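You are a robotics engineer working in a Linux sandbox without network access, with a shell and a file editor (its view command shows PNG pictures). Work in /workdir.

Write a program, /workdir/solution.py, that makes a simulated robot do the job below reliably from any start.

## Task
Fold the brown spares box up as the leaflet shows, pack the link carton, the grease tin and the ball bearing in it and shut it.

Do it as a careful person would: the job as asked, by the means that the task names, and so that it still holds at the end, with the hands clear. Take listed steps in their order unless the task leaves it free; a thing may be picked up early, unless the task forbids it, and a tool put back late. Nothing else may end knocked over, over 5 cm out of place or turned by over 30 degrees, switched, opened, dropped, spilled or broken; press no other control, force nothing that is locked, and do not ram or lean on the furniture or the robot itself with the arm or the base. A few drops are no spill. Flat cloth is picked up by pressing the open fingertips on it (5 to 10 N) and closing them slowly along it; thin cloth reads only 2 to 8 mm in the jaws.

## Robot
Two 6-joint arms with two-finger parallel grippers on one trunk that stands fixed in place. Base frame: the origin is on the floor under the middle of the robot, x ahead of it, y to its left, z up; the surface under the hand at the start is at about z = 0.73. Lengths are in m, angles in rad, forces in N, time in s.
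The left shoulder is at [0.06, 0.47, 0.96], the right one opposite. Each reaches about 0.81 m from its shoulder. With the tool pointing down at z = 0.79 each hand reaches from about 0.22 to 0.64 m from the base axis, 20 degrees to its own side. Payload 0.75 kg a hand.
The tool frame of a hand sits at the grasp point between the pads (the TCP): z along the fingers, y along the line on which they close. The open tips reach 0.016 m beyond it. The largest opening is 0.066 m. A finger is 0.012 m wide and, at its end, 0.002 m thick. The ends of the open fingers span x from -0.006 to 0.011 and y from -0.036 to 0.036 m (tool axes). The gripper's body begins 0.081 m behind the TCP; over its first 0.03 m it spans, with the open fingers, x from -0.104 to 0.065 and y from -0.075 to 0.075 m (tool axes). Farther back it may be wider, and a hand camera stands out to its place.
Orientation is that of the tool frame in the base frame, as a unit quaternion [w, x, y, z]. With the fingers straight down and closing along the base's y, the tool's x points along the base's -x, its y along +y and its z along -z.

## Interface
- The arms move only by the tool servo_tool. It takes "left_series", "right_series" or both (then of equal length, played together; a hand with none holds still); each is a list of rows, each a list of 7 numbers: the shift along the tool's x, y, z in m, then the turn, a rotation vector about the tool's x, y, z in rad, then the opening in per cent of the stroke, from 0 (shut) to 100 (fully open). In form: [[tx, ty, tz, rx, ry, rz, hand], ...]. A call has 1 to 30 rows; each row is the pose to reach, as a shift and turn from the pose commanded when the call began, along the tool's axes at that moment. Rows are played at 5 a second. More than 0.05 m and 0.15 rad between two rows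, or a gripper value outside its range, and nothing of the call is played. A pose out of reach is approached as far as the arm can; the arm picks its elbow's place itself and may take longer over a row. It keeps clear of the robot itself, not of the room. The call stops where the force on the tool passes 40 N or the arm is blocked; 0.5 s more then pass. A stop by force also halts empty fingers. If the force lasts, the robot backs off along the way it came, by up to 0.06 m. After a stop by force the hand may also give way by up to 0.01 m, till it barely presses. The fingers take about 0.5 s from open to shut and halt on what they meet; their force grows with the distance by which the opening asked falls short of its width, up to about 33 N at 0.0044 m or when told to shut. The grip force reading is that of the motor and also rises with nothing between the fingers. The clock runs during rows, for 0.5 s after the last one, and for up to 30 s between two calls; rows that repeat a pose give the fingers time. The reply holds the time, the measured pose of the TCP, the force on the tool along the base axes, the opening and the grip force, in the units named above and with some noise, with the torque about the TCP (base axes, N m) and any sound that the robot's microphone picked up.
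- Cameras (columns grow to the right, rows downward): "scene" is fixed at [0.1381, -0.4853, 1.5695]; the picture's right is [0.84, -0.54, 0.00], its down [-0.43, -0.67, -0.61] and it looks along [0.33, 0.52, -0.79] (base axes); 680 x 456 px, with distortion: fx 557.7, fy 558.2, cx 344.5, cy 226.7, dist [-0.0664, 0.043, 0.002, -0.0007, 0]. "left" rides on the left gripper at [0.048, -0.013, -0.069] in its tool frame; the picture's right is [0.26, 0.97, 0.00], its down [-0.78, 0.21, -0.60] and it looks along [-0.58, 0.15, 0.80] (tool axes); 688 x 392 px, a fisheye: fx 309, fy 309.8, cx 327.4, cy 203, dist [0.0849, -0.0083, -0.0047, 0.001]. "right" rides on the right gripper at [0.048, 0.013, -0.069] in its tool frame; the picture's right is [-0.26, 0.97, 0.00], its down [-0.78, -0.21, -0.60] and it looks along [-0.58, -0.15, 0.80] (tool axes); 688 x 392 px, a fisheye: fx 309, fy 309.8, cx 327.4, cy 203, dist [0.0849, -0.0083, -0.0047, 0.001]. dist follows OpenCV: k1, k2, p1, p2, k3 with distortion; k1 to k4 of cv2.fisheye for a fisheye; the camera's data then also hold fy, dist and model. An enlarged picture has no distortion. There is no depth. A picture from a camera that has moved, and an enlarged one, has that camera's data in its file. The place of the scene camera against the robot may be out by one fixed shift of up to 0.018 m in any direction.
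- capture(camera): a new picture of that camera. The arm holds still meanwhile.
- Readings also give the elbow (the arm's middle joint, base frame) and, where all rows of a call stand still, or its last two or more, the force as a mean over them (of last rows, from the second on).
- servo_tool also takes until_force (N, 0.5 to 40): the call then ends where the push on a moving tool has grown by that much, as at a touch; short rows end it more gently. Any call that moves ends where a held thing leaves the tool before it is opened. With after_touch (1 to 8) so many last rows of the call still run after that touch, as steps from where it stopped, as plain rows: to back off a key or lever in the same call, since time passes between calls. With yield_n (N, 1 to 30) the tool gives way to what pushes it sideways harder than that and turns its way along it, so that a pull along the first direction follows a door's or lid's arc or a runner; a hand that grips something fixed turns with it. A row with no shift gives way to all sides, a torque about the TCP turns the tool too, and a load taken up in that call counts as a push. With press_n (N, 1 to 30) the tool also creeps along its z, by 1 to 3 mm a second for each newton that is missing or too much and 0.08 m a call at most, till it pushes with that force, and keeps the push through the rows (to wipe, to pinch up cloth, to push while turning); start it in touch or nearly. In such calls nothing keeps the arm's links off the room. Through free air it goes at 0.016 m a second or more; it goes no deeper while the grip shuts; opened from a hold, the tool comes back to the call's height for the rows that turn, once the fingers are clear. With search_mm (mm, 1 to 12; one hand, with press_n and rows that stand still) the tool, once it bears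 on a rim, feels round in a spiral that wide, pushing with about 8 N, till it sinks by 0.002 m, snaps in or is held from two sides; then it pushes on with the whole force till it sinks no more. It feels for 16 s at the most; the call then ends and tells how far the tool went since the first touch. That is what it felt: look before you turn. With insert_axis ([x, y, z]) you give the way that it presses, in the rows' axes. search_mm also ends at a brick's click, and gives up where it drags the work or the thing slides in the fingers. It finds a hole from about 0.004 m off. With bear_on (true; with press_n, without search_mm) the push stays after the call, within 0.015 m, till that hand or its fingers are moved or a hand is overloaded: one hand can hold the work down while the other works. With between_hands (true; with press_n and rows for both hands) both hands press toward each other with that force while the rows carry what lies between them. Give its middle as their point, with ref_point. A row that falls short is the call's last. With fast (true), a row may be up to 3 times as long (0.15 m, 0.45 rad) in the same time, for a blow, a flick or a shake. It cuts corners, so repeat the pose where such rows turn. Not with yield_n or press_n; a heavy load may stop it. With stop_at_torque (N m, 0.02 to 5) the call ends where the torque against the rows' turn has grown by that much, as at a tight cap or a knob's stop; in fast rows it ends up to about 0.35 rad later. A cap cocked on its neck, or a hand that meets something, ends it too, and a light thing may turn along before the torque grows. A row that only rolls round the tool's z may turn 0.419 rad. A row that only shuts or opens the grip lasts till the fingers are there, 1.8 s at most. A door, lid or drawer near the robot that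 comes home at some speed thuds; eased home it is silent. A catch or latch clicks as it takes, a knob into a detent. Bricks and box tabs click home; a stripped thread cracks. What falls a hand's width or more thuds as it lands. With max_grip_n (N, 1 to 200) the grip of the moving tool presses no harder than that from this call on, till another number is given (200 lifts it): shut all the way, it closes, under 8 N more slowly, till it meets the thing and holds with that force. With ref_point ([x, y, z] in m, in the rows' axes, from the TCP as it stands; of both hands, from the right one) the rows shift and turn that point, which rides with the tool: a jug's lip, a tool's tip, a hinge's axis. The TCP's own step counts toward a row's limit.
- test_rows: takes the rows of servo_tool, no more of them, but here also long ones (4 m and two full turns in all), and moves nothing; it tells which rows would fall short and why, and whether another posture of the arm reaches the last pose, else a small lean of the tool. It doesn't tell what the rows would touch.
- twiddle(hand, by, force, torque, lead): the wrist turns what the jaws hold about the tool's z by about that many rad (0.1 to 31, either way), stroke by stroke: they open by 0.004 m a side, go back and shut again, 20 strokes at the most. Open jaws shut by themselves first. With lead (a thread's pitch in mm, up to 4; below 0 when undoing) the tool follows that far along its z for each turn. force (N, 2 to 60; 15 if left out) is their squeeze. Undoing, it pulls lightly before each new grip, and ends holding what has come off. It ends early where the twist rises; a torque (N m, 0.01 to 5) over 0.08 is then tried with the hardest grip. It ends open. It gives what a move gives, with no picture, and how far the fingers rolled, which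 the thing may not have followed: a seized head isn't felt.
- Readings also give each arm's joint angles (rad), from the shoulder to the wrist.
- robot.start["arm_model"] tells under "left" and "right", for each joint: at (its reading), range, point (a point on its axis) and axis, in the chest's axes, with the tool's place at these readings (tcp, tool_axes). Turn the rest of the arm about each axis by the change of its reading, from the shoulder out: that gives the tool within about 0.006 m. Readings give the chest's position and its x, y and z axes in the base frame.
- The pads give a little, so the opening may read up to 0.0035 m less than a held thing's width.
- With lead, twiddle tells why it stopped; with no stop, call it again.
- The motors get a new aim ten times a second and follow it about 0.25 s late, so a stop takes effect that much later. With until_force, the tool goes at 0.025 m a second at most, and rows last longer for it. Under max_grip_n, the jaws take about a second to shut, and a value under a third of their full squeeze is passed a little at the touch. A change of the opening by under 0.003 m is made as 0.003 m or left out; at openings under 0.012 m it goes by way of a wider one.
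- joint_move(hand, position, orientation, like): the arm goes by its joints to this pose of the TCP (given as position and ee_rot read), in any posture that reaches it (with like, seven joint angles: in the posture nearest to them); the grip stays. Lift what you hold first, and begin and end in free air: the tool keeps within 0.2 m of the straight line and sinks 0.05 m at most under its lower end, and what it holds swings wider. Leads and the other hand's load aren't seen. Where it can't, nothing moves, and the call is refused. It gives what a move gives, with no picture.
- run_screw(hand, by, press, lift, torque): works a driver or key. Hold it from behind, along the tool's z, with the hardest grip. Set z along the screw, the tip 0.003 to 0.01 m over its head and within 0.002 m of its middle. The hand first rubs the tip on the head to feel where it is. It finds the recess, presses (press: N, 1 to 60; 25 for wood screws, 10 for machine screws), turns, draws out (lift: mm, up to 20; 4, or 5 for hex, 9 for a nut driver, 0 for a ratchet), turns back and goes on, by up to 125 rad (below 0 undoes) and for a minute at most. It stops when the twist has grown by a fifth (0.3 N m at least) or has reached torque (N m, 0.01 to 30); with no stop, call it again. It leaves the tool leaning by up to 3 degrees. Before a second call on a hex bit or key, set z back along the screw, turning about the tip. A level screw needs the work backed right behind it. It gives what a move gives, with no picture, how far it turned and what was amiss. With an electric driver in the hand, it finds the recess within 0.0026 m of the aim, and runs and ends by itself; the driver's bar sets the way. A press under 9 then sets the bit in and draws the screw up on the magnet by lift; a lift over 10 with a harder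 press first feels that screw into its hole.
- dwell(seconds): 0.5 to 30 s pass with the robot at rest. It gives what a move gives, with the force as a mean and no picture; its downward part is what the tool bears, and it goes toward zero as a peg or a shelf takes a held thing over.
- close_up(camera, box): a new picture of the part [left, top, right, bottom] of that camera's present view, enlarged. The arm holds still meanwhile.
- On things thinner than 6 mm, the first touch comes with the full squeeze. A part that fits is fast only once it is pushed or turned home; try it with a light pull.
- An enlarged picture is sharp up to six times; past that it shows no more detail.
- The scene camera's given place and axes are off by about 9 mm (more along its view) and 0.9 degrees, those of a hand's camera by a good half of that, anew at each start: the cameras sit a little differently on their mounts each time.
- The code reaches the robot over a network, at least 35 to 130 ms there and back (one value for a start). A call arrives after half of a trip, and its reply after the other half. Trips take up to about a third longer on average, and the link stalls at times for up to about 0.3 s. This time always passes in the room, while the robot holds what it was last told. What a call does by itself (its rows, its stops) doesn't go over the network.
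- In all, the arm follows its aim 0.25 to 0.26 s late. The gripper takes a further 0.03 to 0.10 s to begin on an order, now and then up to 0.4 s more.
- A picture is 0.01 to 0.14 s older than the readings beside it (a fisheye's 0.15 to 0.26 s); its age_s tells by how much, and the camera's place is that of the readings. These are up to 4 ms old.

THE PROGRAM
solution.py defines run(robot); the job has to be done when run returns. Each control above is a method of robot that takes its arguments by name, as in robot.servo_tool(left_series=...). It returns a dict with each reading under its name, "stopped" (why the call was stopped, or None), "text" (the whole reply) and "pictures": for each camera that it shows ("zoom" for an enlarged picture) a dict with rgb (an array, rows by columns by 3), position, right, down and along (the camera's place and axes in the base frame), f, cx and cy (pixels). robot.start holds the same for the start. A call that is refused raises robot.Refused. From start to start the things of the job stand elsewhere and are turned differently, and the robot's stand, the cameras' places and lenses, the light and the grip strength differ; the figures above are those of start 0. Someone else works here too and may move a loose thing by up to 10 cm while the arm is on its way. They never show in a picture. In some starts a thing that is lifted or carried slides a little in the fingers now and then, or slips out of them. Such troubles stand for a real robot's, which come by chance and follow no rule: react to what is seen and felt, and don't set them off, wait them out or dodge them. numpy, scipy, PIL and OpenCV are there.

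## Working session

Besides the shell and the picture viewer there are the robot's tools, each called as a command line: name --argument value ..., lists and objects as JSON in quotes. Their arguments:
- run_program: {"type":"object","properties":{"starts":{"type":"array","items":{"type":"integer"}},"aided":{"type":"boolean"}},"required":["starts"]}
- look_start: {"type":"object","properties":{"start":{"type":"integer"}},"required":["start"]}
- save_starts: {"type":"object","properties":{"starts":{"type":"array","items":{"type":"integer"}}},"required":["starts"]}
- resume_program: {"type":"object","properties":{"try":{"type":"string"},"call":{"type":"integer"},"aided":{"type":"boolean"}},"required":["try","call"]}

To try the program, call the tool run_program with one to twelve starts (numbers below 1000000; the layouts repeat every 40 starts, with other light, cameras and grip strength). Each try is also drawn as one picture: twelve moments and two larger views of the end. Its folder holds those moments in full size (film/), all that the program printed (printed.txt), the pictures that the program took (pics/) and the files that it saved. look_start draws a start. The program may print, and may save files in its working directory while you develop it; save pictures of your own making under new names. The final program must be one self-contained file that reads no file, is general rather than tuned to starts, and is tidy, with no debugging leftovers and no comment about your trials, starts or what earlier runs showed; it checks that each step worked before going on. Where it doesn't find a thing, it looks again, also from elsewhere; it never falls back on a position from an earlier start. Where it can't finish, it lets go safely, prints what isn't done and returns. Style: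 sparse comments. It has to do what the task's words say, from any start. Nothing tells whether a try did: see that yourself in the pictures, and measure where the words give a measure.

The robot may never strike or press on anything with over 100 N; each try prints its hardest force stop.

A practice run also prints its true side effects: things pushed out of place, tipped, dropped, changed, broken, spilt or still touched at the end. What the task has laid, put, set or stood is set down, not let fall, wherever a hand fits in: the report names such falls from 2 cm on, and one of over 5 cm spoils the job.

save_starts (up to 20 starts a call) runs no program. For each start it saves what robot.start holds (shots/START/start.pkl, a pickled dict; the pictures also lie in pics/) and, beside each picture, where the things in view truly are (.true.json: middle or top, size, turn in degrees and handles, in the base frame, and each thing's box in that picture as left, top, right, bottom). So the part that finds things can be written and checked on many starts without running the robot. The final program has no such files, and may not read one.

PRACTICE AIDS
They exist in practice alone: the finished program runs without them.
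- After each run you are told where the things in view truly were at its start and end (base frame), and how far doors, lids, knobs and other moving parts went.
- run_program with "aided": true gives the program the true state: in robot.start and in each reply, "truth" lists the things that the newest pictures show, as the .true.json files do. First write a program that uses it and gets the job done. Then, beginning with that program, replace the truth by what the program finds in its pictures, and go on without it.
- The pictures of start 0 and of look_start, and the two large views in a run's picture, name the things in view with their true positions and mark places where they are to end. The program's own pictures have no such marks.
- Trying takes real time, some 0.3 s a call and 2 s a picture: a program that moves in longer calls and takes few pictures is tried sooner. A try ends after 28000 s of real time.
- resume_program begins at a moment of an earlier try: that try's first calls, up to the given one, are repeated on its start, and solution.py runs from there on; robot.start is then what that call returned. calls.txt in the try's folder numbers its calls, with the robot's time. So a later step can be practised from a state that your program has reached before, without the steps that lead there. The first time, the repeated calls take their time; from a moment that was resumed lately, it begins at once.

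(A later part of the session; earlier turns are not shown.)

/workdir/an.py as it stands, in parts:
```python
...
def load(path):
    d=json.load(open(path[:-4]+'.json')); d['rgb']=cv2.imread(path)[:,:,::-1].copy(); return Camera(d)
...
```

```bash
cd /workdir; cat dev/vision.py; for s in 12 2 25 33; do echo "== $s"; cut -c1-200 runs/067_start$s/log.txt | head -60; done
```

```text
MOUNT = {h: frame(Rot.from_matrix([[0.2565 * k, -0.7755, -0.5769], [0.9665, 0.2059 * k, 0.1529 * k],
                                   [0.0, -0.5968, 0.8024]]).as_matrix(), (0.0477, -0.0126 * k, -0.0697))
         for h, k in (('left', 1), ('right', -1))}
EDGES = edge_samples()


def chroma(rgb):
    im = cv2.blur(rgb, (3, 3)).astype(np.float32) + 2
    return np.log(im[..., 0] / im[..., 1]), np.log(im[..., 2] / im[..., 1]), im.mean(2)


def card_mask(rgb):
    """Pixels of the card's colour, and of the table's."""
    a, b, v = chroma(rgb)
    seed = (a > 0.1) & (a < 0.45) & (a - b > 0.38) & (a - b < 0.9) & (v > 50)
    if seed.sum() < 50:
        return seed, a < -0.06
    a0, b0, v0 = np.median(a[seed]), np.median(b[seed]), np.median(v[seed])
    card = (np.hypot((a - a0) * 1.3, b - b0) < 0.14) & (v > 0.3 * v0)
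    return card, (a < a0 - 0.25) & (b < b0 + 0.3) & (v > 0.25 * v0)


def sample(img, uv):
    uv = uv.astype(np.float32)
    flat = uv.reshape(-1, uv.shape[-2], 2)
    out = cv2.remap(img, flat[..., 0], flat[..., 1], cv2.INTER_LINEAR, borderMode=cv2.BORDER_REPLICATE)
    return out.reshape(uv.shape[:-1] + img.shape[2:])


def in_picture(cam, uv, margin=3):
    h, w = cam.rgb.shape[:2]
    ok = (uv[..., 0] > margin) & (uv[..., 1] > margin) & (uv[..., 0] < w - 1 - margin) & (uv[..., 1] < h - 1 - margin)
    if cam.model == 'fisheye':
        ok &= np.linalg.norm((uv - cam.c) / cam.f, axis=-1) < 1.12
    return ok


def steepest(profiles, steps):
    """Place and size of the steepest fall of each profile."""
    g = -np.gradient(profiles, axis=1) / (steps[1] - steps[0])
    j = np.clip(g.argmax(1), 1, len(steps) - 2)
    i = np.arange(len(j))
    lo, mid, hi = g[i, j - 1], g[i, j], g[i, j + 1]
    d = np.clip(0.5 * (lo - hi) / np.minimum(lo - 2 * mid + hi, -1e-6), -1, 1)
    return steps[j] + d * (steps[1] - steps[0]), mid * ((j > 1) & (j < len(steps) - 2))


def gauss_newton(residual, x, prior, scale, rounds=4, centre=None):
    """Robust least squares; prior holds the standard deviation of each parameter about centre."""
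    x = np.array(x, float)
    prior = np.asarray(prior, float)
    centre = np.zeros(len(x)) if centre is None else centre
    for _ in range(rounds):
        r = residual(x)
        J = np.column_stack([(residual(x + d) - r) / d.sum() for d in np.diag(np.minimum(prior, 0.1) * 1e-3)])
        w = 1 / (1 + (r / scale) ** 2) / scale**2
        H = J.T @ (J * w[:, None]) + np.diag(prior**-2.0)
        x -= np.linalg.solve(H, J.T @ (w * r) + (x - centre) / prior**2)
    return x, np.linalg.inv(H)


def nudge(x):
    return frame(Rot.from_rotvec(x[3:6]).as_matrix(), x[:3])


def fit_mount(cam, hand, gap):
    """The hand camera's pose in the tool frame, from the outline of the fingertips against the card."""
    A, B, S = [], [], []
    for k in (-1, 1):
        g = gap * 500
        a, b, c = np.array([[8.2, g + 2.1, 16], [8.2, g - 0.15, 16], [-1.5, g - 0.15, 16]])
        for p, q in ((a + 40 * np.array([0.213, 0.394, -1]), a), (b, c), (c, c + 40 * np.array([-0.349, 0.093, -1]))):
            for t in np.linspace(0.15, 0.85, 9):
                A.append((p + (q - p) * t) * [1, k, 1] / 1000)
                B.append((q - p) * [1, k, 1] / 1e5)
                S.append(k)
    A, B, S = np.array(A), np.array(B), np.array(S)
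    grey = cv2.GaussianBlur(np.sqrt(cam.rgb.astype(np.float32).mean(2)), (0, 0), 0.7)

    def outline(x):
        E = inv(MOUNT[hand] @ nudge(x))
        u = cam.pixels(apply(E, A))
        t = cam.pixels(apply(E, A + B)) - u
        t /= np.linalg.norm(t, axis=1)[:, None]
        return u, np.column_stack([-t[:, 1], t[:, 0]]) * S[:, None]

    def contrast(x):
        u, n = outline(x)
        v = sample(grey, u[:, None] + np.array([-4.0, 4.0])[None, :, None] * n[:, None])
        return np.clip(v[:, 1] - v[:, 0], -2, 3).sum()

    grid = np.arange(-0.012, 0.0121, 0.0015)
    x = max((np.array([a, b, c, 0, 0, 0]) for a in grid for b in grid for c in grid[::3]), key=contrast)
    for reach in (8, 5, 3, 3):
        u, n = outline(x)
        steps = np.linspace(-reach, reach, 4 * reach + 1)
        at, size = steepest(-sample(grey, u[:, None] + steps[None, :, None] * n[:, None]) ** 2, steps)
        seen, ok = u + at[:, None] * n, size > 6
        x, _ = gauss_newton(lambda x: ((seen - outline(x)[0]) * n).sum(1) * ok, x, [0.005] * 3 + [0.007] * 3, reach / 6)
    miss = np.abs(((seen - outline(x)[0]) * n).sum(1))
    return MOUNT[hand] @ nudge(x), np.mean(ok & (miss < 0.7))


def search_blank(cam, centre, reach, yaws):
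    """Coarse place (x, y, yaw) of the flat blank in a picture, and the share of it that matches."""
    cell = 0.004
    card, table = card_mask(cam.rgb)
    n = int((reach + 0.38) / cell)
    gy, gx = np.meshgrid(np.arange(-n, n + 1) * cell + centre[1], np.arange(-n, n + 1) * cell + centre[0])
    local = apply(inv(cam.T), np.stack([gx, gy, np.full_like(gx, TABLE + 0.003)], -1))
    uv = cam.pixels(local)
    seen = in_picture(cam, uv) & (local[..., 2] > 0.02)
    top = sample(card.astype(np.float32) - table, uv) * seen
    m = int(0.38 / cell)
    best = (-1e9,)
    for yaw in yaws:
        shape = np.zeros((2 * m + 1, 2 * m + 1), np.uint8)
        for p in PANELS.values():
            q = np.array(p[3]) / 1000 @ rot(UP, yaw)[:2, :2].T / cell + m
            cv2.fillPoly(shape, [np.round(q[:, ::-1] * 8).astype(np.int32)], 1, shift=3)
        ring = cv2.dilate(shape, np.ones((11, 11), np.uint8)) - shape
        score = cv2.matchTemplate(top, shape.astype(np.float32) - ring, cv2.TM_CCORR)
        i, j = np.unravel_index(score.argmax(), score.shape)
        if score[i, j] > best[0]:
            best = (score[i, j], gx[i + m, 0], gy[0, j + m], yaw, score[i, j] / (shape.sum() + ring.sum()))
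    return best[1:4], best[4]


def finger_shadow(cam, mount, gap):
    """The pixels of a hand camera that its own fingers hide."""
    mask = np.zeros(cam.rgb.shape[:2], np.uint8)
    for k in (-1, 1):
        V = finger_hull(gap, k)
        t = np.linspace(0, 1, 8)[:, None, None, None]
        P = (V[:, None] * t + V[None] * (1 - t)).reshape(-1, 3)
        uv = cam.pixels(apply(inv(mount), P))
        cv2.fillConvexPoly(mask, cv2.convexHull(uv.astype(np.int32)), 1)
    return cv2.dilate(mask, np.ones((9, 9), np.uint8)) > 0


def finger_hull(gap, k):
    g = gap * 500
    rings = [(16, -1.5, 8.2, -0.2, 2.1), (-38, -23, 23, 4.5, 23), (-52, -31, 33, 6, 25.5), (-62, -31, 33, 6.5, 25.5)]
    return np.array([(x, k * (g + y), z) for z, x0, x1, y0, y1 in rings for x in (x0, x1) for y in (y0, y1)]) / 1000


def edge_points(angles, eye):
    """The cut edges in the box frame, on the face that is turned to the eye: points, outward normals, tangents."""
    names, xy, nxy, _ = EDGES
    F = panel_frames(angles)
    P, N, D = np.zeros((3, len(names), 3))
    for name, T in F.items():
        k = names == name
        mid = apply(T, np.column_stack([xy[k], np.full(k.sum(), CARD / 2)]) / 1000)
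        facing = np.sign((eye - mid) @ T[:3, 2])[:, None]
        P[k] = mid + facing * T[:3, 2] * CARD / 2000
        N[k] = nxy[k] @ T[:3, :2].T
        D[k] = np.cross(N[k], T[:3, 2])
    return P, N, D


def fit_flat(cam, T, hidden=None, reaches=(14, 8, 5, 3, 2), prior=(0.03, 0.1)):
    """Refines T, the flat blank's pose in the camera's axes. Gives the pose, its covariance and the edge points that agree."""
    card, _ = card_mask(cam.rgb)
    card = cv2.blur(card.astype(np.float32), (3, 3))
    red = cv2.GaussianBlur(cam.rgb[..., 0].astype(np.float32), (0, 0), 0.7)
    P, N, D = edge_points({}, inv(T)[:3, 3])
    slot = EDGES[3]
    x = np.zeros(6)
    for reach in reaches:
        Tx = T @ nudge(x)
        u = cam.pixels(apply(Tx, P))
        t = cam.pixels(apply(Tx, P + D * 1e-4)) - u
        t /= np.linalg.norm(t, axis=1)[:, None]
        n = np.column_stack([-t[:, 1], t[:, 0]])
        scale = ((cam.pixels(apply(Tx, P + N * 1e-3)) - u) * n).sum(1)
        n *= np.sign(scale)[:, None]
        px = np.maximum(np.abs(scale) * reach, 3.0)
        steps = np.linspace(-1, 1, 41)
        uv = u[:, None] + steps[None, :, None] * (n * px[:, None])[:, None]
        inside = sample(card, uv)
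        at, size = steepest(inside if reach > 5 else sample(red, uv), steps)
        ok = in_picture(cam, uv).all(1) & (apply(Tx, P)[:, 2] > 0.02) & (inside[:, :3].mean(1) > 0.5) & (size > 0)
        ok &= np.where(slot, reach <= 3, inside[:, -3:].mean(1) < 0.5)
        if hidden is not None:
            ok &= sample(hidden.astype(np.float32), uv).max(1) < 0.5
        if ok.sum() < 12:
            return Tx, None, 0
        seen = (u + n * (at * px)[:, None])[ok]

        def miss(x):
            return ((seen - cam.pixels(apply(T @ nudge(x), P[ok]))) * n[ok]).sum(1)

        x, cov = gauss_newton(miss, x, [prior[0]] * 3 + [prior[1]] * 3, max(0.6, np.median(px[ok]) / 6))
    cam.marks = (seen, np.abs(miss(x)))
    return T @ nudge(x), cov, int(np.sum(np.abs(miss(x)) < 1.0))
== 12
[44 69s] edges [ 0.26  -0.312] views [('l', 178, 7.5), ('l', 155, 6.9), ('l', 156, 6.6), ('l', 173, 9.1), ('r', 144, 6.3), ('r', 136, 7.0)] gauge [6.9 0.4 0. ] 0.10
[44 69s] === checkpoint stow
[46 71s] rake ball bearing [ 0.468 -0.201] [ 0.42 -0.24]
[53 79s]     shove miss [ 1.  1. -0.] F [3.4 3.1 4.4]
[56 83s] rake link carton [ 0.569 -0.222] [ 0.54 -0.24]
[63 92s]     shove miss [ 1.  0. -0.] F [4.8 3.4 4.3]
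[67 99s] === checkpoint raise_panels
[67 99s] slide the box to its place #0
[74 112s]     shove miss [ 1. -2. -0.] F [ 3.  -7.6 15.7]
[84 127s]   look (0.390 0.151 -4) |  ??? | off 1 -11 -4.3
[84 127s] slide the box to its place #1
[89 136s]     shove miss [ 0.  1. -0.] F [ 3.9 -7.5 15.9]
[99 151s]   look (0.388 0.158 -3) |  ?? | off -2 -2 -3.0
[99 151s] slide the box to its place #2
[105 161s]     shove miss [-0.  1. -0.] F [ 3.3 -2.4 16.6]
[115 176s]   look (0.388 0.157 -3) |  ?? | off -2 -2 -2.5
[115 176s] raise the inner #0
[135 214s]   look (0.388 0.169 -5) | inner=6 top=7 ?? | off -1 12 -1.9
[135 214s] raise the side- #0
[135 214s] slide the box to its place #0
[140 223s]     shove miss [ 0. -3.  0.] F [ 3.2  6.2 18.9]
[150 238s]   look (0.388 0.160 -3) |  ?? | off -2 -3 -2.9
[168 272s]   look (0.391 0.161 -3) | side-=19 ?? | off 3 1 -0.1
[168 272s] raise the side+ #0
[168 272s] slide the box to its place #0
[175 282s]     shove miss [-2. -3. -0.] F [ 7.1  1.5 14.9]
[176 283s]     shove miss [-2. -3. -0.] F [ 5.6  2.  18.6]
[177 284s]     shove miss [-1. -3. -0.] F [ 5.9  3.5 19. ]
[187 299s]   look (0.390 0.160 -3) |  ?? | off -2 -3 -3.9
[207 336s]   look (0.385 0.162 -3) |  ?? | off -5 1 0.4
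[207 336s] raise the side+ #1
[227 373s]   look (0.373 0.164 -2) |  ?? | off -13 2 0.4
[227 373s] raise the side+ #2
[227 373s] slide the box to its place #0
[233 383s]     shove miss [-0. -1.  0.] F [-8.1  0.9 13.3]
[243 397s]   look (0.390 0.160 -1) |  ?? | off -0 -0 -0.4
[261 430s]   look (0.381 0.162 -1) |  ?? | off -8 1 -0.7
[261 430s] raise the side+ #3
[261 430s] slide the box to its place #0
[267 440s]     shove miss [1. 1. 0.] F [-6.7  0.7 16.8]
[277 454s]   look (0.390 0.159 -1) |  ?? | off 1 -1 -0.1
[296 488s]   look (0.385 0.159 -1) |  ?? | off -5 0 -0.5
[296 488s] FAILED raise_panels: could not raise the side+
== 2
[44 67s] edges [ 0.352 -0.264] views [('l', 207, 5.8)] gauge [3.1 0.8 0. ] 0.17
[44 67s] === checkpoint stow
[46 68s] rake grease tin [ 0.525 -0.079] [ 0.48 -0.23]
[55 82s]     shove miss [-1.  1.  0.] F [3.3 2.9 3.6]
[58 86s] rake ball bearing [ 0.442 -0.129] [ 0.4  -0.23]
[65 96s]     shove miss [-0.  2. -0.] F [3.1 3.9 4.3]
[68 100s] rake link carton [ 0.617 -0.126] [ 0.56 -0.23]
[77 112s]     shove miss [-0.  2. -0.] F [4.4 3.7 4.1]
[81 120s] === checkpoint raise_panels
[81 120s] slide the box to its place #0
[88 131s]     shove miss [ 0. -0. -0.] F [ 9.8 -2.3 19.2]
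[98 146s]   look (0.433 0.188 0) |  ?? | off 3 -1 -0.3
[98 146s] raise the inner #0
[116 184s]   look (0.431 0.207 -1) | inner=17 ? | off -2 19 -1.2
[116 184s] raise the side- #0
[116 184s] slide the box to its place #0
[121 193s]     shove miss [1. 5. 0.] F [ 0.9  6.2 16.9]
[122 194s]     shove miss [2. 6. 0.] F [ 4.9  1.3 15.6]
[123 195s]     shove miss [ 2.  6. -0.] F [ 5.4 -2.  13.6]
[133 210s]   look (0.427 0.183 -1) |  ?? | off 0 1 -0.2
[151 246s]   look (0.423 0.186 -3) | side-=10 ?? | off -5 3 -1.2
[151 246s] raise the side- #1
  TEXT 160 stopped in row 2 (left hand): the held thing left the tool; the commanded pose is now the measured one
[172 283s]   look (0.435 0.185 -2) | side-=23 ?? | off 12 0 0.4
[172 283s] raise the side+ #0
[192 320s]   look (0.436 0.186 -1) |  ?? | off 1 0 0.8
[192 320s] raise the side+ #1
[210 356s]   look (0.419 0.188 -1) |  ? | off -17 2 -0.0
[210 356s] raise the side+ #2
[210 356s] slide the box to its place #0
[216 366s]     shove miss [ 0.  1. -0.] F [-8.5  0.2 17.5]
[226 381s]   look (0.429 0.188 -0) |  ?? | off -0 0 0.1
[245 415s]   look (0.418 0.190 -1) |  ? | off -12 2 -0.9
[245 415s] raise the side+ #3
[245 415s] slide the box to its place #0
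[250 425s]     shove miss [-1. -0. -0.] F [-7.9  1.  16.5]
[260 440s]   look (0.431 0.187 0) |  ?? | off 0 -1 0.1
[278 473s]   look (0.419 0.189 -1) |  ? | off -12 2 -0.6
[278 473s] FAILED raise_panels: could not raise the side+
== 25
[44 69s] edges [ 0.252 -0.264] views [('l', 158, 5.3), ('r', 144, 5.7)] gauge [ 1.3 -1.6  0. ] -0.41
[44 69s] === checkpoint stow
[46 71s] rake link carton [ 0.507 -0.16 ] [ 0.42 -0.23]
[55 83s]     shove miss [ 0. -1. -0.] F [4.5 3.3 4. ]
[58 87s] rake grease tin [ 0.308 -0.202] [ 0.3  -0.23]
[65 96s]     shove miss [-0.  1.  0.] F [2.2 4.2 1.9]
[68 100s] rake ball bearing [ 0.648 -0.133] [ 0.53 -0.23]
[76 112s]     shove miss [-0.  1.  0.] F [3.5 1.8 3.4]
[79 116s] rake ball bearing [ 0.547 -0.227] [ 0.53 -0.23]
[86 124s]     shove miss [1. 0. 0.] F [6.  2.  5.2]
[90 132s] === checkpoint raise_panels
[90 132s] slide the box to its place #0
[97 145s]     shove miss [-1. -5. -0.] F [ 0.5 -7.7 13.6]
[98 146s]     shove miss [-1. -6. -0.] F [-0.3 -4.1 19.1]
[99 147s]     shove miss [-1. -6. -0.] F [-2.5  0.1 19.9]
[109 162s]   look (0.396 0.151 10) |  ?? | off 5 -15 9.3
[109 162s] slide the box to its place #1
[115 172s]     shove miss [3. 2. 0.] F [-3.1 -4.7 20. ]
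[116 173s]     shove miss [3. 2. 0.] F [-3.2 -6.5 20.8]
[117 174s]     shove miss [2. 1. 0.] F [-3.6 -8.2 22.6]
[127 189s]   look (0.398 0.154 10) |  ?? | off 11 -5 10.7
[127 189s] slide the box to its place #2
[134 200s]     shove miss [1. 0. 0.] F [-3.8 -1.7 18.4]
[144 215s]   look (0.397 0.155 9) |  ?? | off 8 -5 8.8
[144 215s] slide the box to its place #3
[149 225s]     shove miss [1. 1. 0.] F [-0.7 -4.1 14.9]
[159 239s]   look (0.397 0.155 9) |  ?? | off 8 -3 8.6
[159 239s] FAILED raise_panels: could not slide the box to its place
== 33
[44 67s] edges [ 0.256 -0.416] views [('l', 132, 5.5), ('l', 219, 7.4), ('l', 156, 5.2), ('r', 154, 6.3)] gauge [ 5.2 -6.2  0. ] -0.72
[44 67s] === checkpoint stow
[46 69s] rake link carton [ 0.622 -0.308] [ 0.53 -0.24]
[53 79s]     shove miss [ 2. -3.  0.] F [5.4 0.4 4.5]
[54 80s]     shove miss [ 3. -3.  0.] F [ 2.4 -1.2  7.3]
[55 81s]     shove miss [ 3. -3.  0.] F [-3.1 -0.1  9.4]
[59 88s] === checkpoint raise_panels
[59 88s] slide the box to its place #0
[64 101s]     shove miss [-0. -2. -0.] F [ 1.5 -7.8 17.1]
[74 116s]   look (0.397 0.147 11) |  ??? | off 7 -15 10.6
[74 116s] slide the box to its place #1
[79 126s]     shove miss [2. 1. 0.] F [-2.7 -7.5 19.8]
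[89 140s]   look (0.396 0.155 9) |  ?? | off 8 -5 8.8
[89 140s] slide the box to its place #2
[94 150s]     shove miss [ 1.  1. -0.] F [-4.3 -3.1 18.1]
[104 164s]   look (0.396 0.154 9) |  ?? | off 7 -4 8.4
[104 164s] slide the box to its place #3
[109 174s]     shove miss [ 1.  1. -0.] F [-3.1 -2.5 17.8]
[119 188s]   look (0.398 0.154 9) |  ?? | off 9 -4 8.8
[119 188s] FAILED raise_panels: could not slide the box to its place
```

```bash
cd /workdir; cat > rv.py <<'E'
import pickle,sys
def views(run):
    out=[]
    with open(f'/workdir/runs/{run}/views.pkl','rb') as f:
        while True:
            try: out.append(pickle.load(f))
            except EOFError: return out
if __name__=='__main__':
    for v in views(sys.argv[1]):
        if v['kind']=='box': print(v['n'],v['missing'],{k:round(a) for k,a in v['angles'].items() if abs(a)>1})
E
python3 rv.py 067_start2; python3 rv.py 067_start12 | tail -5; ls runs/067_start2 | head -30; cat runs/067_start2/printed.txt | tail -5; cat an.py mont.py
```

```text
98 ['side+', 'fear+'] {}
116 ['side+'] {'inner': 17}
133 ['side+', 'fear+'] {'inner': 17}
151 ['side+', 'wing+'] {'inner': 17, 'side-': 10}
172 ['side+', 'fear+'] {'inner': 17, 'side-': 23}
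192 ['side+', 'wing+'] {'inner': 17, 'side-': 23}
210 ['side+'] {'inner': 17, 'side-': 22}
226 ['side+', 'wing+'] {'inner': 17, 'side-': 22}
245 ['side+'] {'inner': 17, 'side-': 22}
260 ['side+', 'wing+'] {'inner': 17, 'side-': 22}
278 ['side+'] {'inner': 17, 'side-': 22}
227 ['side+', 'wing+'] {'inner': 6, 'top': 7, 'side-': 19}
243 ['side+', 'wing+'] {'inner': 6, 'top': 7, 'side-': 19}
261 ['side+', 'wing+'] {'inner': 6, 'top': 7, 'side-': 19}
277 ['side+', 'wing+'] {'inner': 6, 'top': 7, 'side-': 19}
296 ['side+', 'wing+'] {'inner': 6, 'top': 7, 'side-': 19}
calls.txt
ck_raise_panels.pkl
ck_stow.pkl
film
film.png
log.txt
pics
printed.txt
solution.py
v0004_scene.pkl
v0004_scene.png
v0006_left.pkl
v0006_left.png
v0008_left.pkl
v0008_left.png
v0010_left.pkl
v0010_left.png
v0012_left.pkl
v0012_left.png
v0014_left.pkl
v0014_left.png
v0016_left.pkl
v0016_left.png
v0018_left.pkl
v0018_left.png
v0020_left.pkl
v0020_left.png
v0023_right.pkl
v0023_right.png
v0025_right.pkl
FAILED raise_panels could not raise the side+
import sys,json,glob,pickle
exec(open('/workdir/dev/core.py').read())
np.set_printoptions(suppress=True,linewidth=200,precision=4)
def load(path):
    d=json.load(open(path[:-4]+'.json')); d['rgb']=cv2.imread(path)[:,:,::-1].copy(); return Camera(d)
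def rectify(cam,B,xr,yr,s,z=0.003):
    Y,X=np.meshgrid(np.arange(*yr,1/s),np.arange(*xr,1/s))
    P=apply(B,np.stack([X/1000,Y/1000,np.full_like(X,z)],-1))
    uv=cam.project(P).astype(np.float32)
    return cv2.remap(cam.rgb,uv[...,0],uv[...,1],cv2.INTER_CUBIC)
import sys,cv2,numpy as np,glob
def montage(files,cols=3,w=680,out='pics/m.png'):
    ims=[]
    for f in files:
        i=cv2.imread(f) if isinstance(f,str) else f
        i=cv2.resize(i,(w,int(i.shape[0]*w/i.shape[1])),interpolation=cv2.INTER_AREA)
        if isinstance(f,str): cv2.putText(i,f.split('/')[-1][:-4],(4,16),0,0.5,(0,255,255),1)
        ims.append(i)
    rows=[]
    for r in range(0,len(ims),cols):
        row=ims[r:r+cols]; h=max(i.shape[0] for i in row)
        row=[np.pad(i,((0,h-i.shape[0]),(0,0),(0,0))) for i in row]
        row+= [np.zeros((h,w,3),np.uint8)]*(cols-len(row))
        rows.append(np.hstack(row))
    cv2.imwrite(out,np.vstack(rows))
if __name__=='__main__':
    run=sorted(glob.glob(f'runs/*{sys.argv[1]}_start*'))[-1] if sys.argv[1]!='-' else sorted(glob.glob('runs/*'))[-1]
    fs=sorted(f for f in glob.glob(run+'/pics/*.png') if not f.split('/')[-1].startswith('000'))
    sel=sys.argv[2] if len(sys.argv)>2 else ':'
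    cols=int(sys.argv[3]) if len(sys.argv)>3 else 3
    w=int(sys.argv[4]) if len(sys.argv)>4 else 600
    if len(sys.argv)>5: fs=[f for f in fs if sys.argv[5] in f.split('/')[-1]]
    fs=eval(f'fs[{sel}]') if ':' in sel else [fs[int(i)] for i in sel.split(',')]
    montage(fs,cols,w)
```

```bash
cd /workdir; cat cm.py t3.py; cat t4.py | head -30
```

```text
"""Offline clearance model of the two grippers (dev only)."""
import pickle, numpy as np
from scipy.spatial import ConvexHull, cKDTree
from solution import *
np.set_printoptions(suppress=True, linewidth=200, precision=2)
def cube(x, y, z): return np.array([(a, b, c) for a in x for b in y for c in z]) / 1000
def parts(h, gap):
    k = -1 if h == 'left' else 1
    return dict(fa=finger_hull(gap, -1), fb=finger_hull(gap, 1), bar=cube((-30, 30), (-75, 75), (-80, -112)), motor=cube((-35, 35), (-35, 35), (-110, -225)),
                dummy=cube((-106, -30), (-24, 24), (-95, -145)), cam=cube((30, 66), (13 * k - 20, 13 * k + 20), (-62, -105)))
rng = np.random.default_rng(0)
def surf(V, n=900):
    H = ConvexHull(V); tri = V[H.simplices]; a = np.linalg.norm(np.cross(tri[:, 1] - tri[:, 0], tri[:, 2] - tri[:, 0]), axis=1)
    t = tri[rng.choice(len(tri), n, p=a / a.sum())]; w = rng.dirichlet([0.6] * 3, n)
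    return np.vstack([(t * w[..., None]).sum(1), V])
def dist(A, B):
    d = cKDTree(surf(A)).query(surf(B))[0].min()
    e = ConvexHull(A).equations; inside = (surf(B) @ e[:, :3].T + e[:, 3]).max(1).min()
    return inside if inside < 0 else d
def clear(L, gl, Rr, gr):
    out = sorted((round(dist(apply(L, a), apply(Rr, b)) * 1000), n, m) for n, a in parts('left', gl).items() for m, b in parts('right', gr).items())
    return out[:2]
def card(h, T, gap, box, angles, skip=()):
    F = panel_frames(angles); out = []
    for name, p in PANELS.items():
        if name in skip: continue
        V = apply(box @ F[name], np.array([(x, y, z) for x, y in p[3] for z in (0, 3)]) / 1000)
        out += [(round(dist(apply(T, a), V) * 1000), n, name) for n, a in parts(h, gap).items()]
    return sorted(out)[:4]
def low(h, T, gap): return sorted((round((apply(T, a)[:, 2].min() - TABLE) * 1000), n) for n, a in parts(h, gap).items() if n[0] != 'f')[:2]
st = pickle.load(open('shots/12/start.pkl', 'rb'))
C = {h: Chain(st, h) for h in HANDS}
Q0 = {h: C[h].solve(PARK[h], np.array(st[h + '_joint angles'])[C[h].used])[0] for h in HANDS}
def ik(h, T):
    q = Q0[h]
    for s in np.linspace(0, 1, 12): q, m = C[h].solve(blend(PARK[h], T, s), q)
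    return q.round(2).tolist(), round(m, 4), round(np.linalg.norm(apply(T, [0, 0, -0.2]) - C[h].shoulder), 3)
def at(box, p, R, k=0, gap=0.0): return box @ frame(R, np.asarray(p, float) / 1000 - fingertip(R, k, gap))
class Dry(Task):
    """Plays ops without a robot and reports the least clearances."""
    def __init__(self, box, angles):
        class R_: start = st
        super().__init__(R_()); self.anchor = lambda h: None; self.box, self.angles = box, dict(angles); self.worst = []
        for h, a in self.arms.items(): a.goal, a.grip, a.q = PARK[h], STROKE, Q0[h]
    def play(self, paths, **kw):
        for goals in zip(*paths.values()):
            for h, (T, gap, push) in zip(paths, goals):
                a = self.arms[h]
                miss = 0
                for s in np.linspace(0.1, 1, 10):
                    a.q, m = a.chain.solve(blend(a.goal, T, s), a.q); miss = max(miss, m); self.worst += [('q5', round(a.q[4], 2), h), ('miss', -round(m, 3), h)]
                a.goal, a.grip = T, a.grip if gap is None else gap; a.gap = a.grip
                d = np.linalg.norm(apply(T, [0, 0, -0.2]) - a.chain.shoulder)
                self.worst += [('reach', -round(d, 3), h), ('q5', round(abs(a.q[4]), 2), h), ('q6', -round(abs(a.q[5]), 2), h), ('low', *low(h, T, a.grip)[0], h)]
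            L, R = self.arms['left'], self.arms['right']
            if np.linalg.norm(L.goal[:3, 3] - R.goal[:3, 3]) < 0.3: self.worst.append(('hands', *clear(L.goal, L.grip, R.goal, R.grip)[0], self.tip('right').round()))
    def peek(self, *a, **k): pass
    def report(self, tag):
        print(tag, [min((w for w in self.worst if w[0] == k), key=lambda w: w[1], default=None) for k in ('miss', 'reach', 'q5', 'q6', 'low', 'hands')]); self.worst = []
        for h, a in self.arms.items(): a.goal, a.grip, a.q = PARK[h], STROKE, Q0[h]
np.set_printoptions(legacy='1.25')
from cm import *
import sys
class D(Dry):
    def play(self, paths, **kw):
        for goals in zip(*paths.values()):
            for h,(T,gap,push) in zip(paths,goals):
                a=self.arms[h]; a.goal=T; a.grip=a.gap=a.grip if gap is None else gap
                d=np.linalg.norm(apply(T,[0,0,-0.2])-a.chain.shoulder); self.r[h]=max(self.r[h],d)
    def take(self,r): pass
    def follow(self): pass
    def settle(self,h,T,gap=None,**k): self.move(h,T,gap=gap)
    def tip(self,hand,k=0):
        T=inv(self.box)@self.arms[hand].goal; return (T[:3,3]+fingertip(T[:3,:3],k,self.arms[hand].gap))*1000
Arm.pose=lambda s: getattr(s,"goal",PARK[s.hand])
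class R_:
    def dwell(self,**k): pass
Z=dict.fromkeys(PANELS,0.0)
S={**Z,'side+':90,'side-':90}; E={**S,'bear+':90,'bear-':90,'fear+':68,'fear-':68}; Fr={**E,'front':90,'top':90,'inner':90}; W={**Fr,'wing+':98,'wing-':98,'flap':60}
def pry(d,*a):
    d.arms['left'].gap=0.066
    old=d.move
    def mv(h,*g,gap=None,**k): old(h,*g,gap=0.066 if gap==0 else gap,**k)
    d.move=mv; d.pry('left',*a)
ops={
'pry inner':(Z,lambda d:pry(d,AY,(0,-136.6),-AY,53.4,12,44)),
'pry side+':(Z,lambda d:pry(d,AX,(81.5,0),AX,50.1)),
'side+':({**Z,'side+':20},lambda d:(d.hold('right',(-22,-50),stance(-AX,42),gap=STROKE),d.fold_up('side+',20,stance(AX,22,8),STROKE,154))),
'side-':({**Z,'side-':20},lambda d:(d.hold('right',(22,-50),stance(-AX,42),gap=STROKE),d.fold_up('side-',20,stance(AX,14,-8),STROKE,154))),
'bear+':({**S,'bear+':-40},lambda d:(d.hold('right',(0,-56),stance(-AX,43),18),d.fold_ear('left','bear+'))),
'fear+':({**S,'fear+':-40},lambda d:(d.hold('left',(0,28),stance(AX,38),18),d.fold_ear('right','fear+'))),
'crease':({**E,'top':4,'inner':11},lambda d:d.crease_inner()),
'lift':({**E,'top':52,'inner':15},lambda d:(d.hold('left',(8,20),stance(AX,42),25),d.lift_front())),
'roll':({**E,'top':52,'inner':15,'front':18},lambda d:(d.hold('left',(8,20),stance(AX,42),25),d.roll_in())),
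'click':(Fr,lambda d:(d.hold('left',(8,20),stance(AX,42),25),d.click_in())),
'put':(Fr,lambda d:(d.move('right',d.at([0,38,82],stance(AY)),d.at([35,-22,82],stance(AY))),d.hold('left',(0,175),stance(AX,20)))),
'pry wing+':(Fr,lambda d:pry(d,AX,(77,235),AX,41.6,0)),
'wing+':({**Fr,'wing+':20},lambda d:(d.hold('right',(-25,173),stance(AX,-22),20,0.03),d.fold_up('wing+',254,stance(AX,20,7),STROKE,166))),
'wing-':({**Fr,'wing-':20},lambda d:(d.hold('right',(25,173),stance(AX,-22),20,0.03),d.fold_up('wing-',254,stance(AX,10,-7),STROKE,166))),
'swing':({**W,'back':10,'lid':3},lambda d:(d.grip_front(),d.swing_lid())),
'tuck':({**W,'back':90,'lid':61,'flap':51},lambda d:d.tuck()),
}
for n,(A,f) in ops.items():
    y0={'l':0.11,'r':0.11,'c':0.11}.get(n[0],0.155) if n not in('crease',) else 0.155
    if n=='put': y0=-0.07
    if n in('pry wing+','wing+','wing-','swing','tuck'): y0=-0.118
    out=[]
    for x,dy in ((0.39,0),(0.428,0),(0.428,0.03),(0.428,-0.03)):
        d=D(planar(x,y0+dy,0),A); d.robot=R_(); d.r={h:0 for h in HANDS}; f(d); out.append(f"L{d.r['left']:.3f} R{d.r['right']:.3f}")
    print(f'{n:10s} y{y0}',' | '.join(out))
import json,glob,numpy as np
np.set_printoptions(suppress=True,linewidth=200,precision=3)
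out=[]
for s in range(40):
    T={}
    for f in glob.glob(f'shots/{s}/pics/*.true.json'):
        d=json.load(open(f))
        for t in (d if isinstance(d,list) else d.get('things',d.get('truth',[]))): T[t['name']]=t
    b=T['brown spares box']; it=[(n[:1],T[n].get('centre',T[n].get('middle'))) for n in ('link carton','grease tin','ball bearing') if n in T]
    need=-1
    for n,c in it:
        r=0.042 if n=='l' else 0.026
        dx=abs(c[0]-0.385)-0.08
        if dx<r+0.012: need=max(need,c[1]+np.sqrt(max((r+0.012)**2-max(dx,0)**2,0)))
    print(s,np.round(b['centre'][:2],3),b['yaw'],' '.join(f'{n}({c[0]:.2f},{c[1]:.2f})' for n,c in it),'front free to y',round(need,3),'yc>=',round(need+0.193,3))
```

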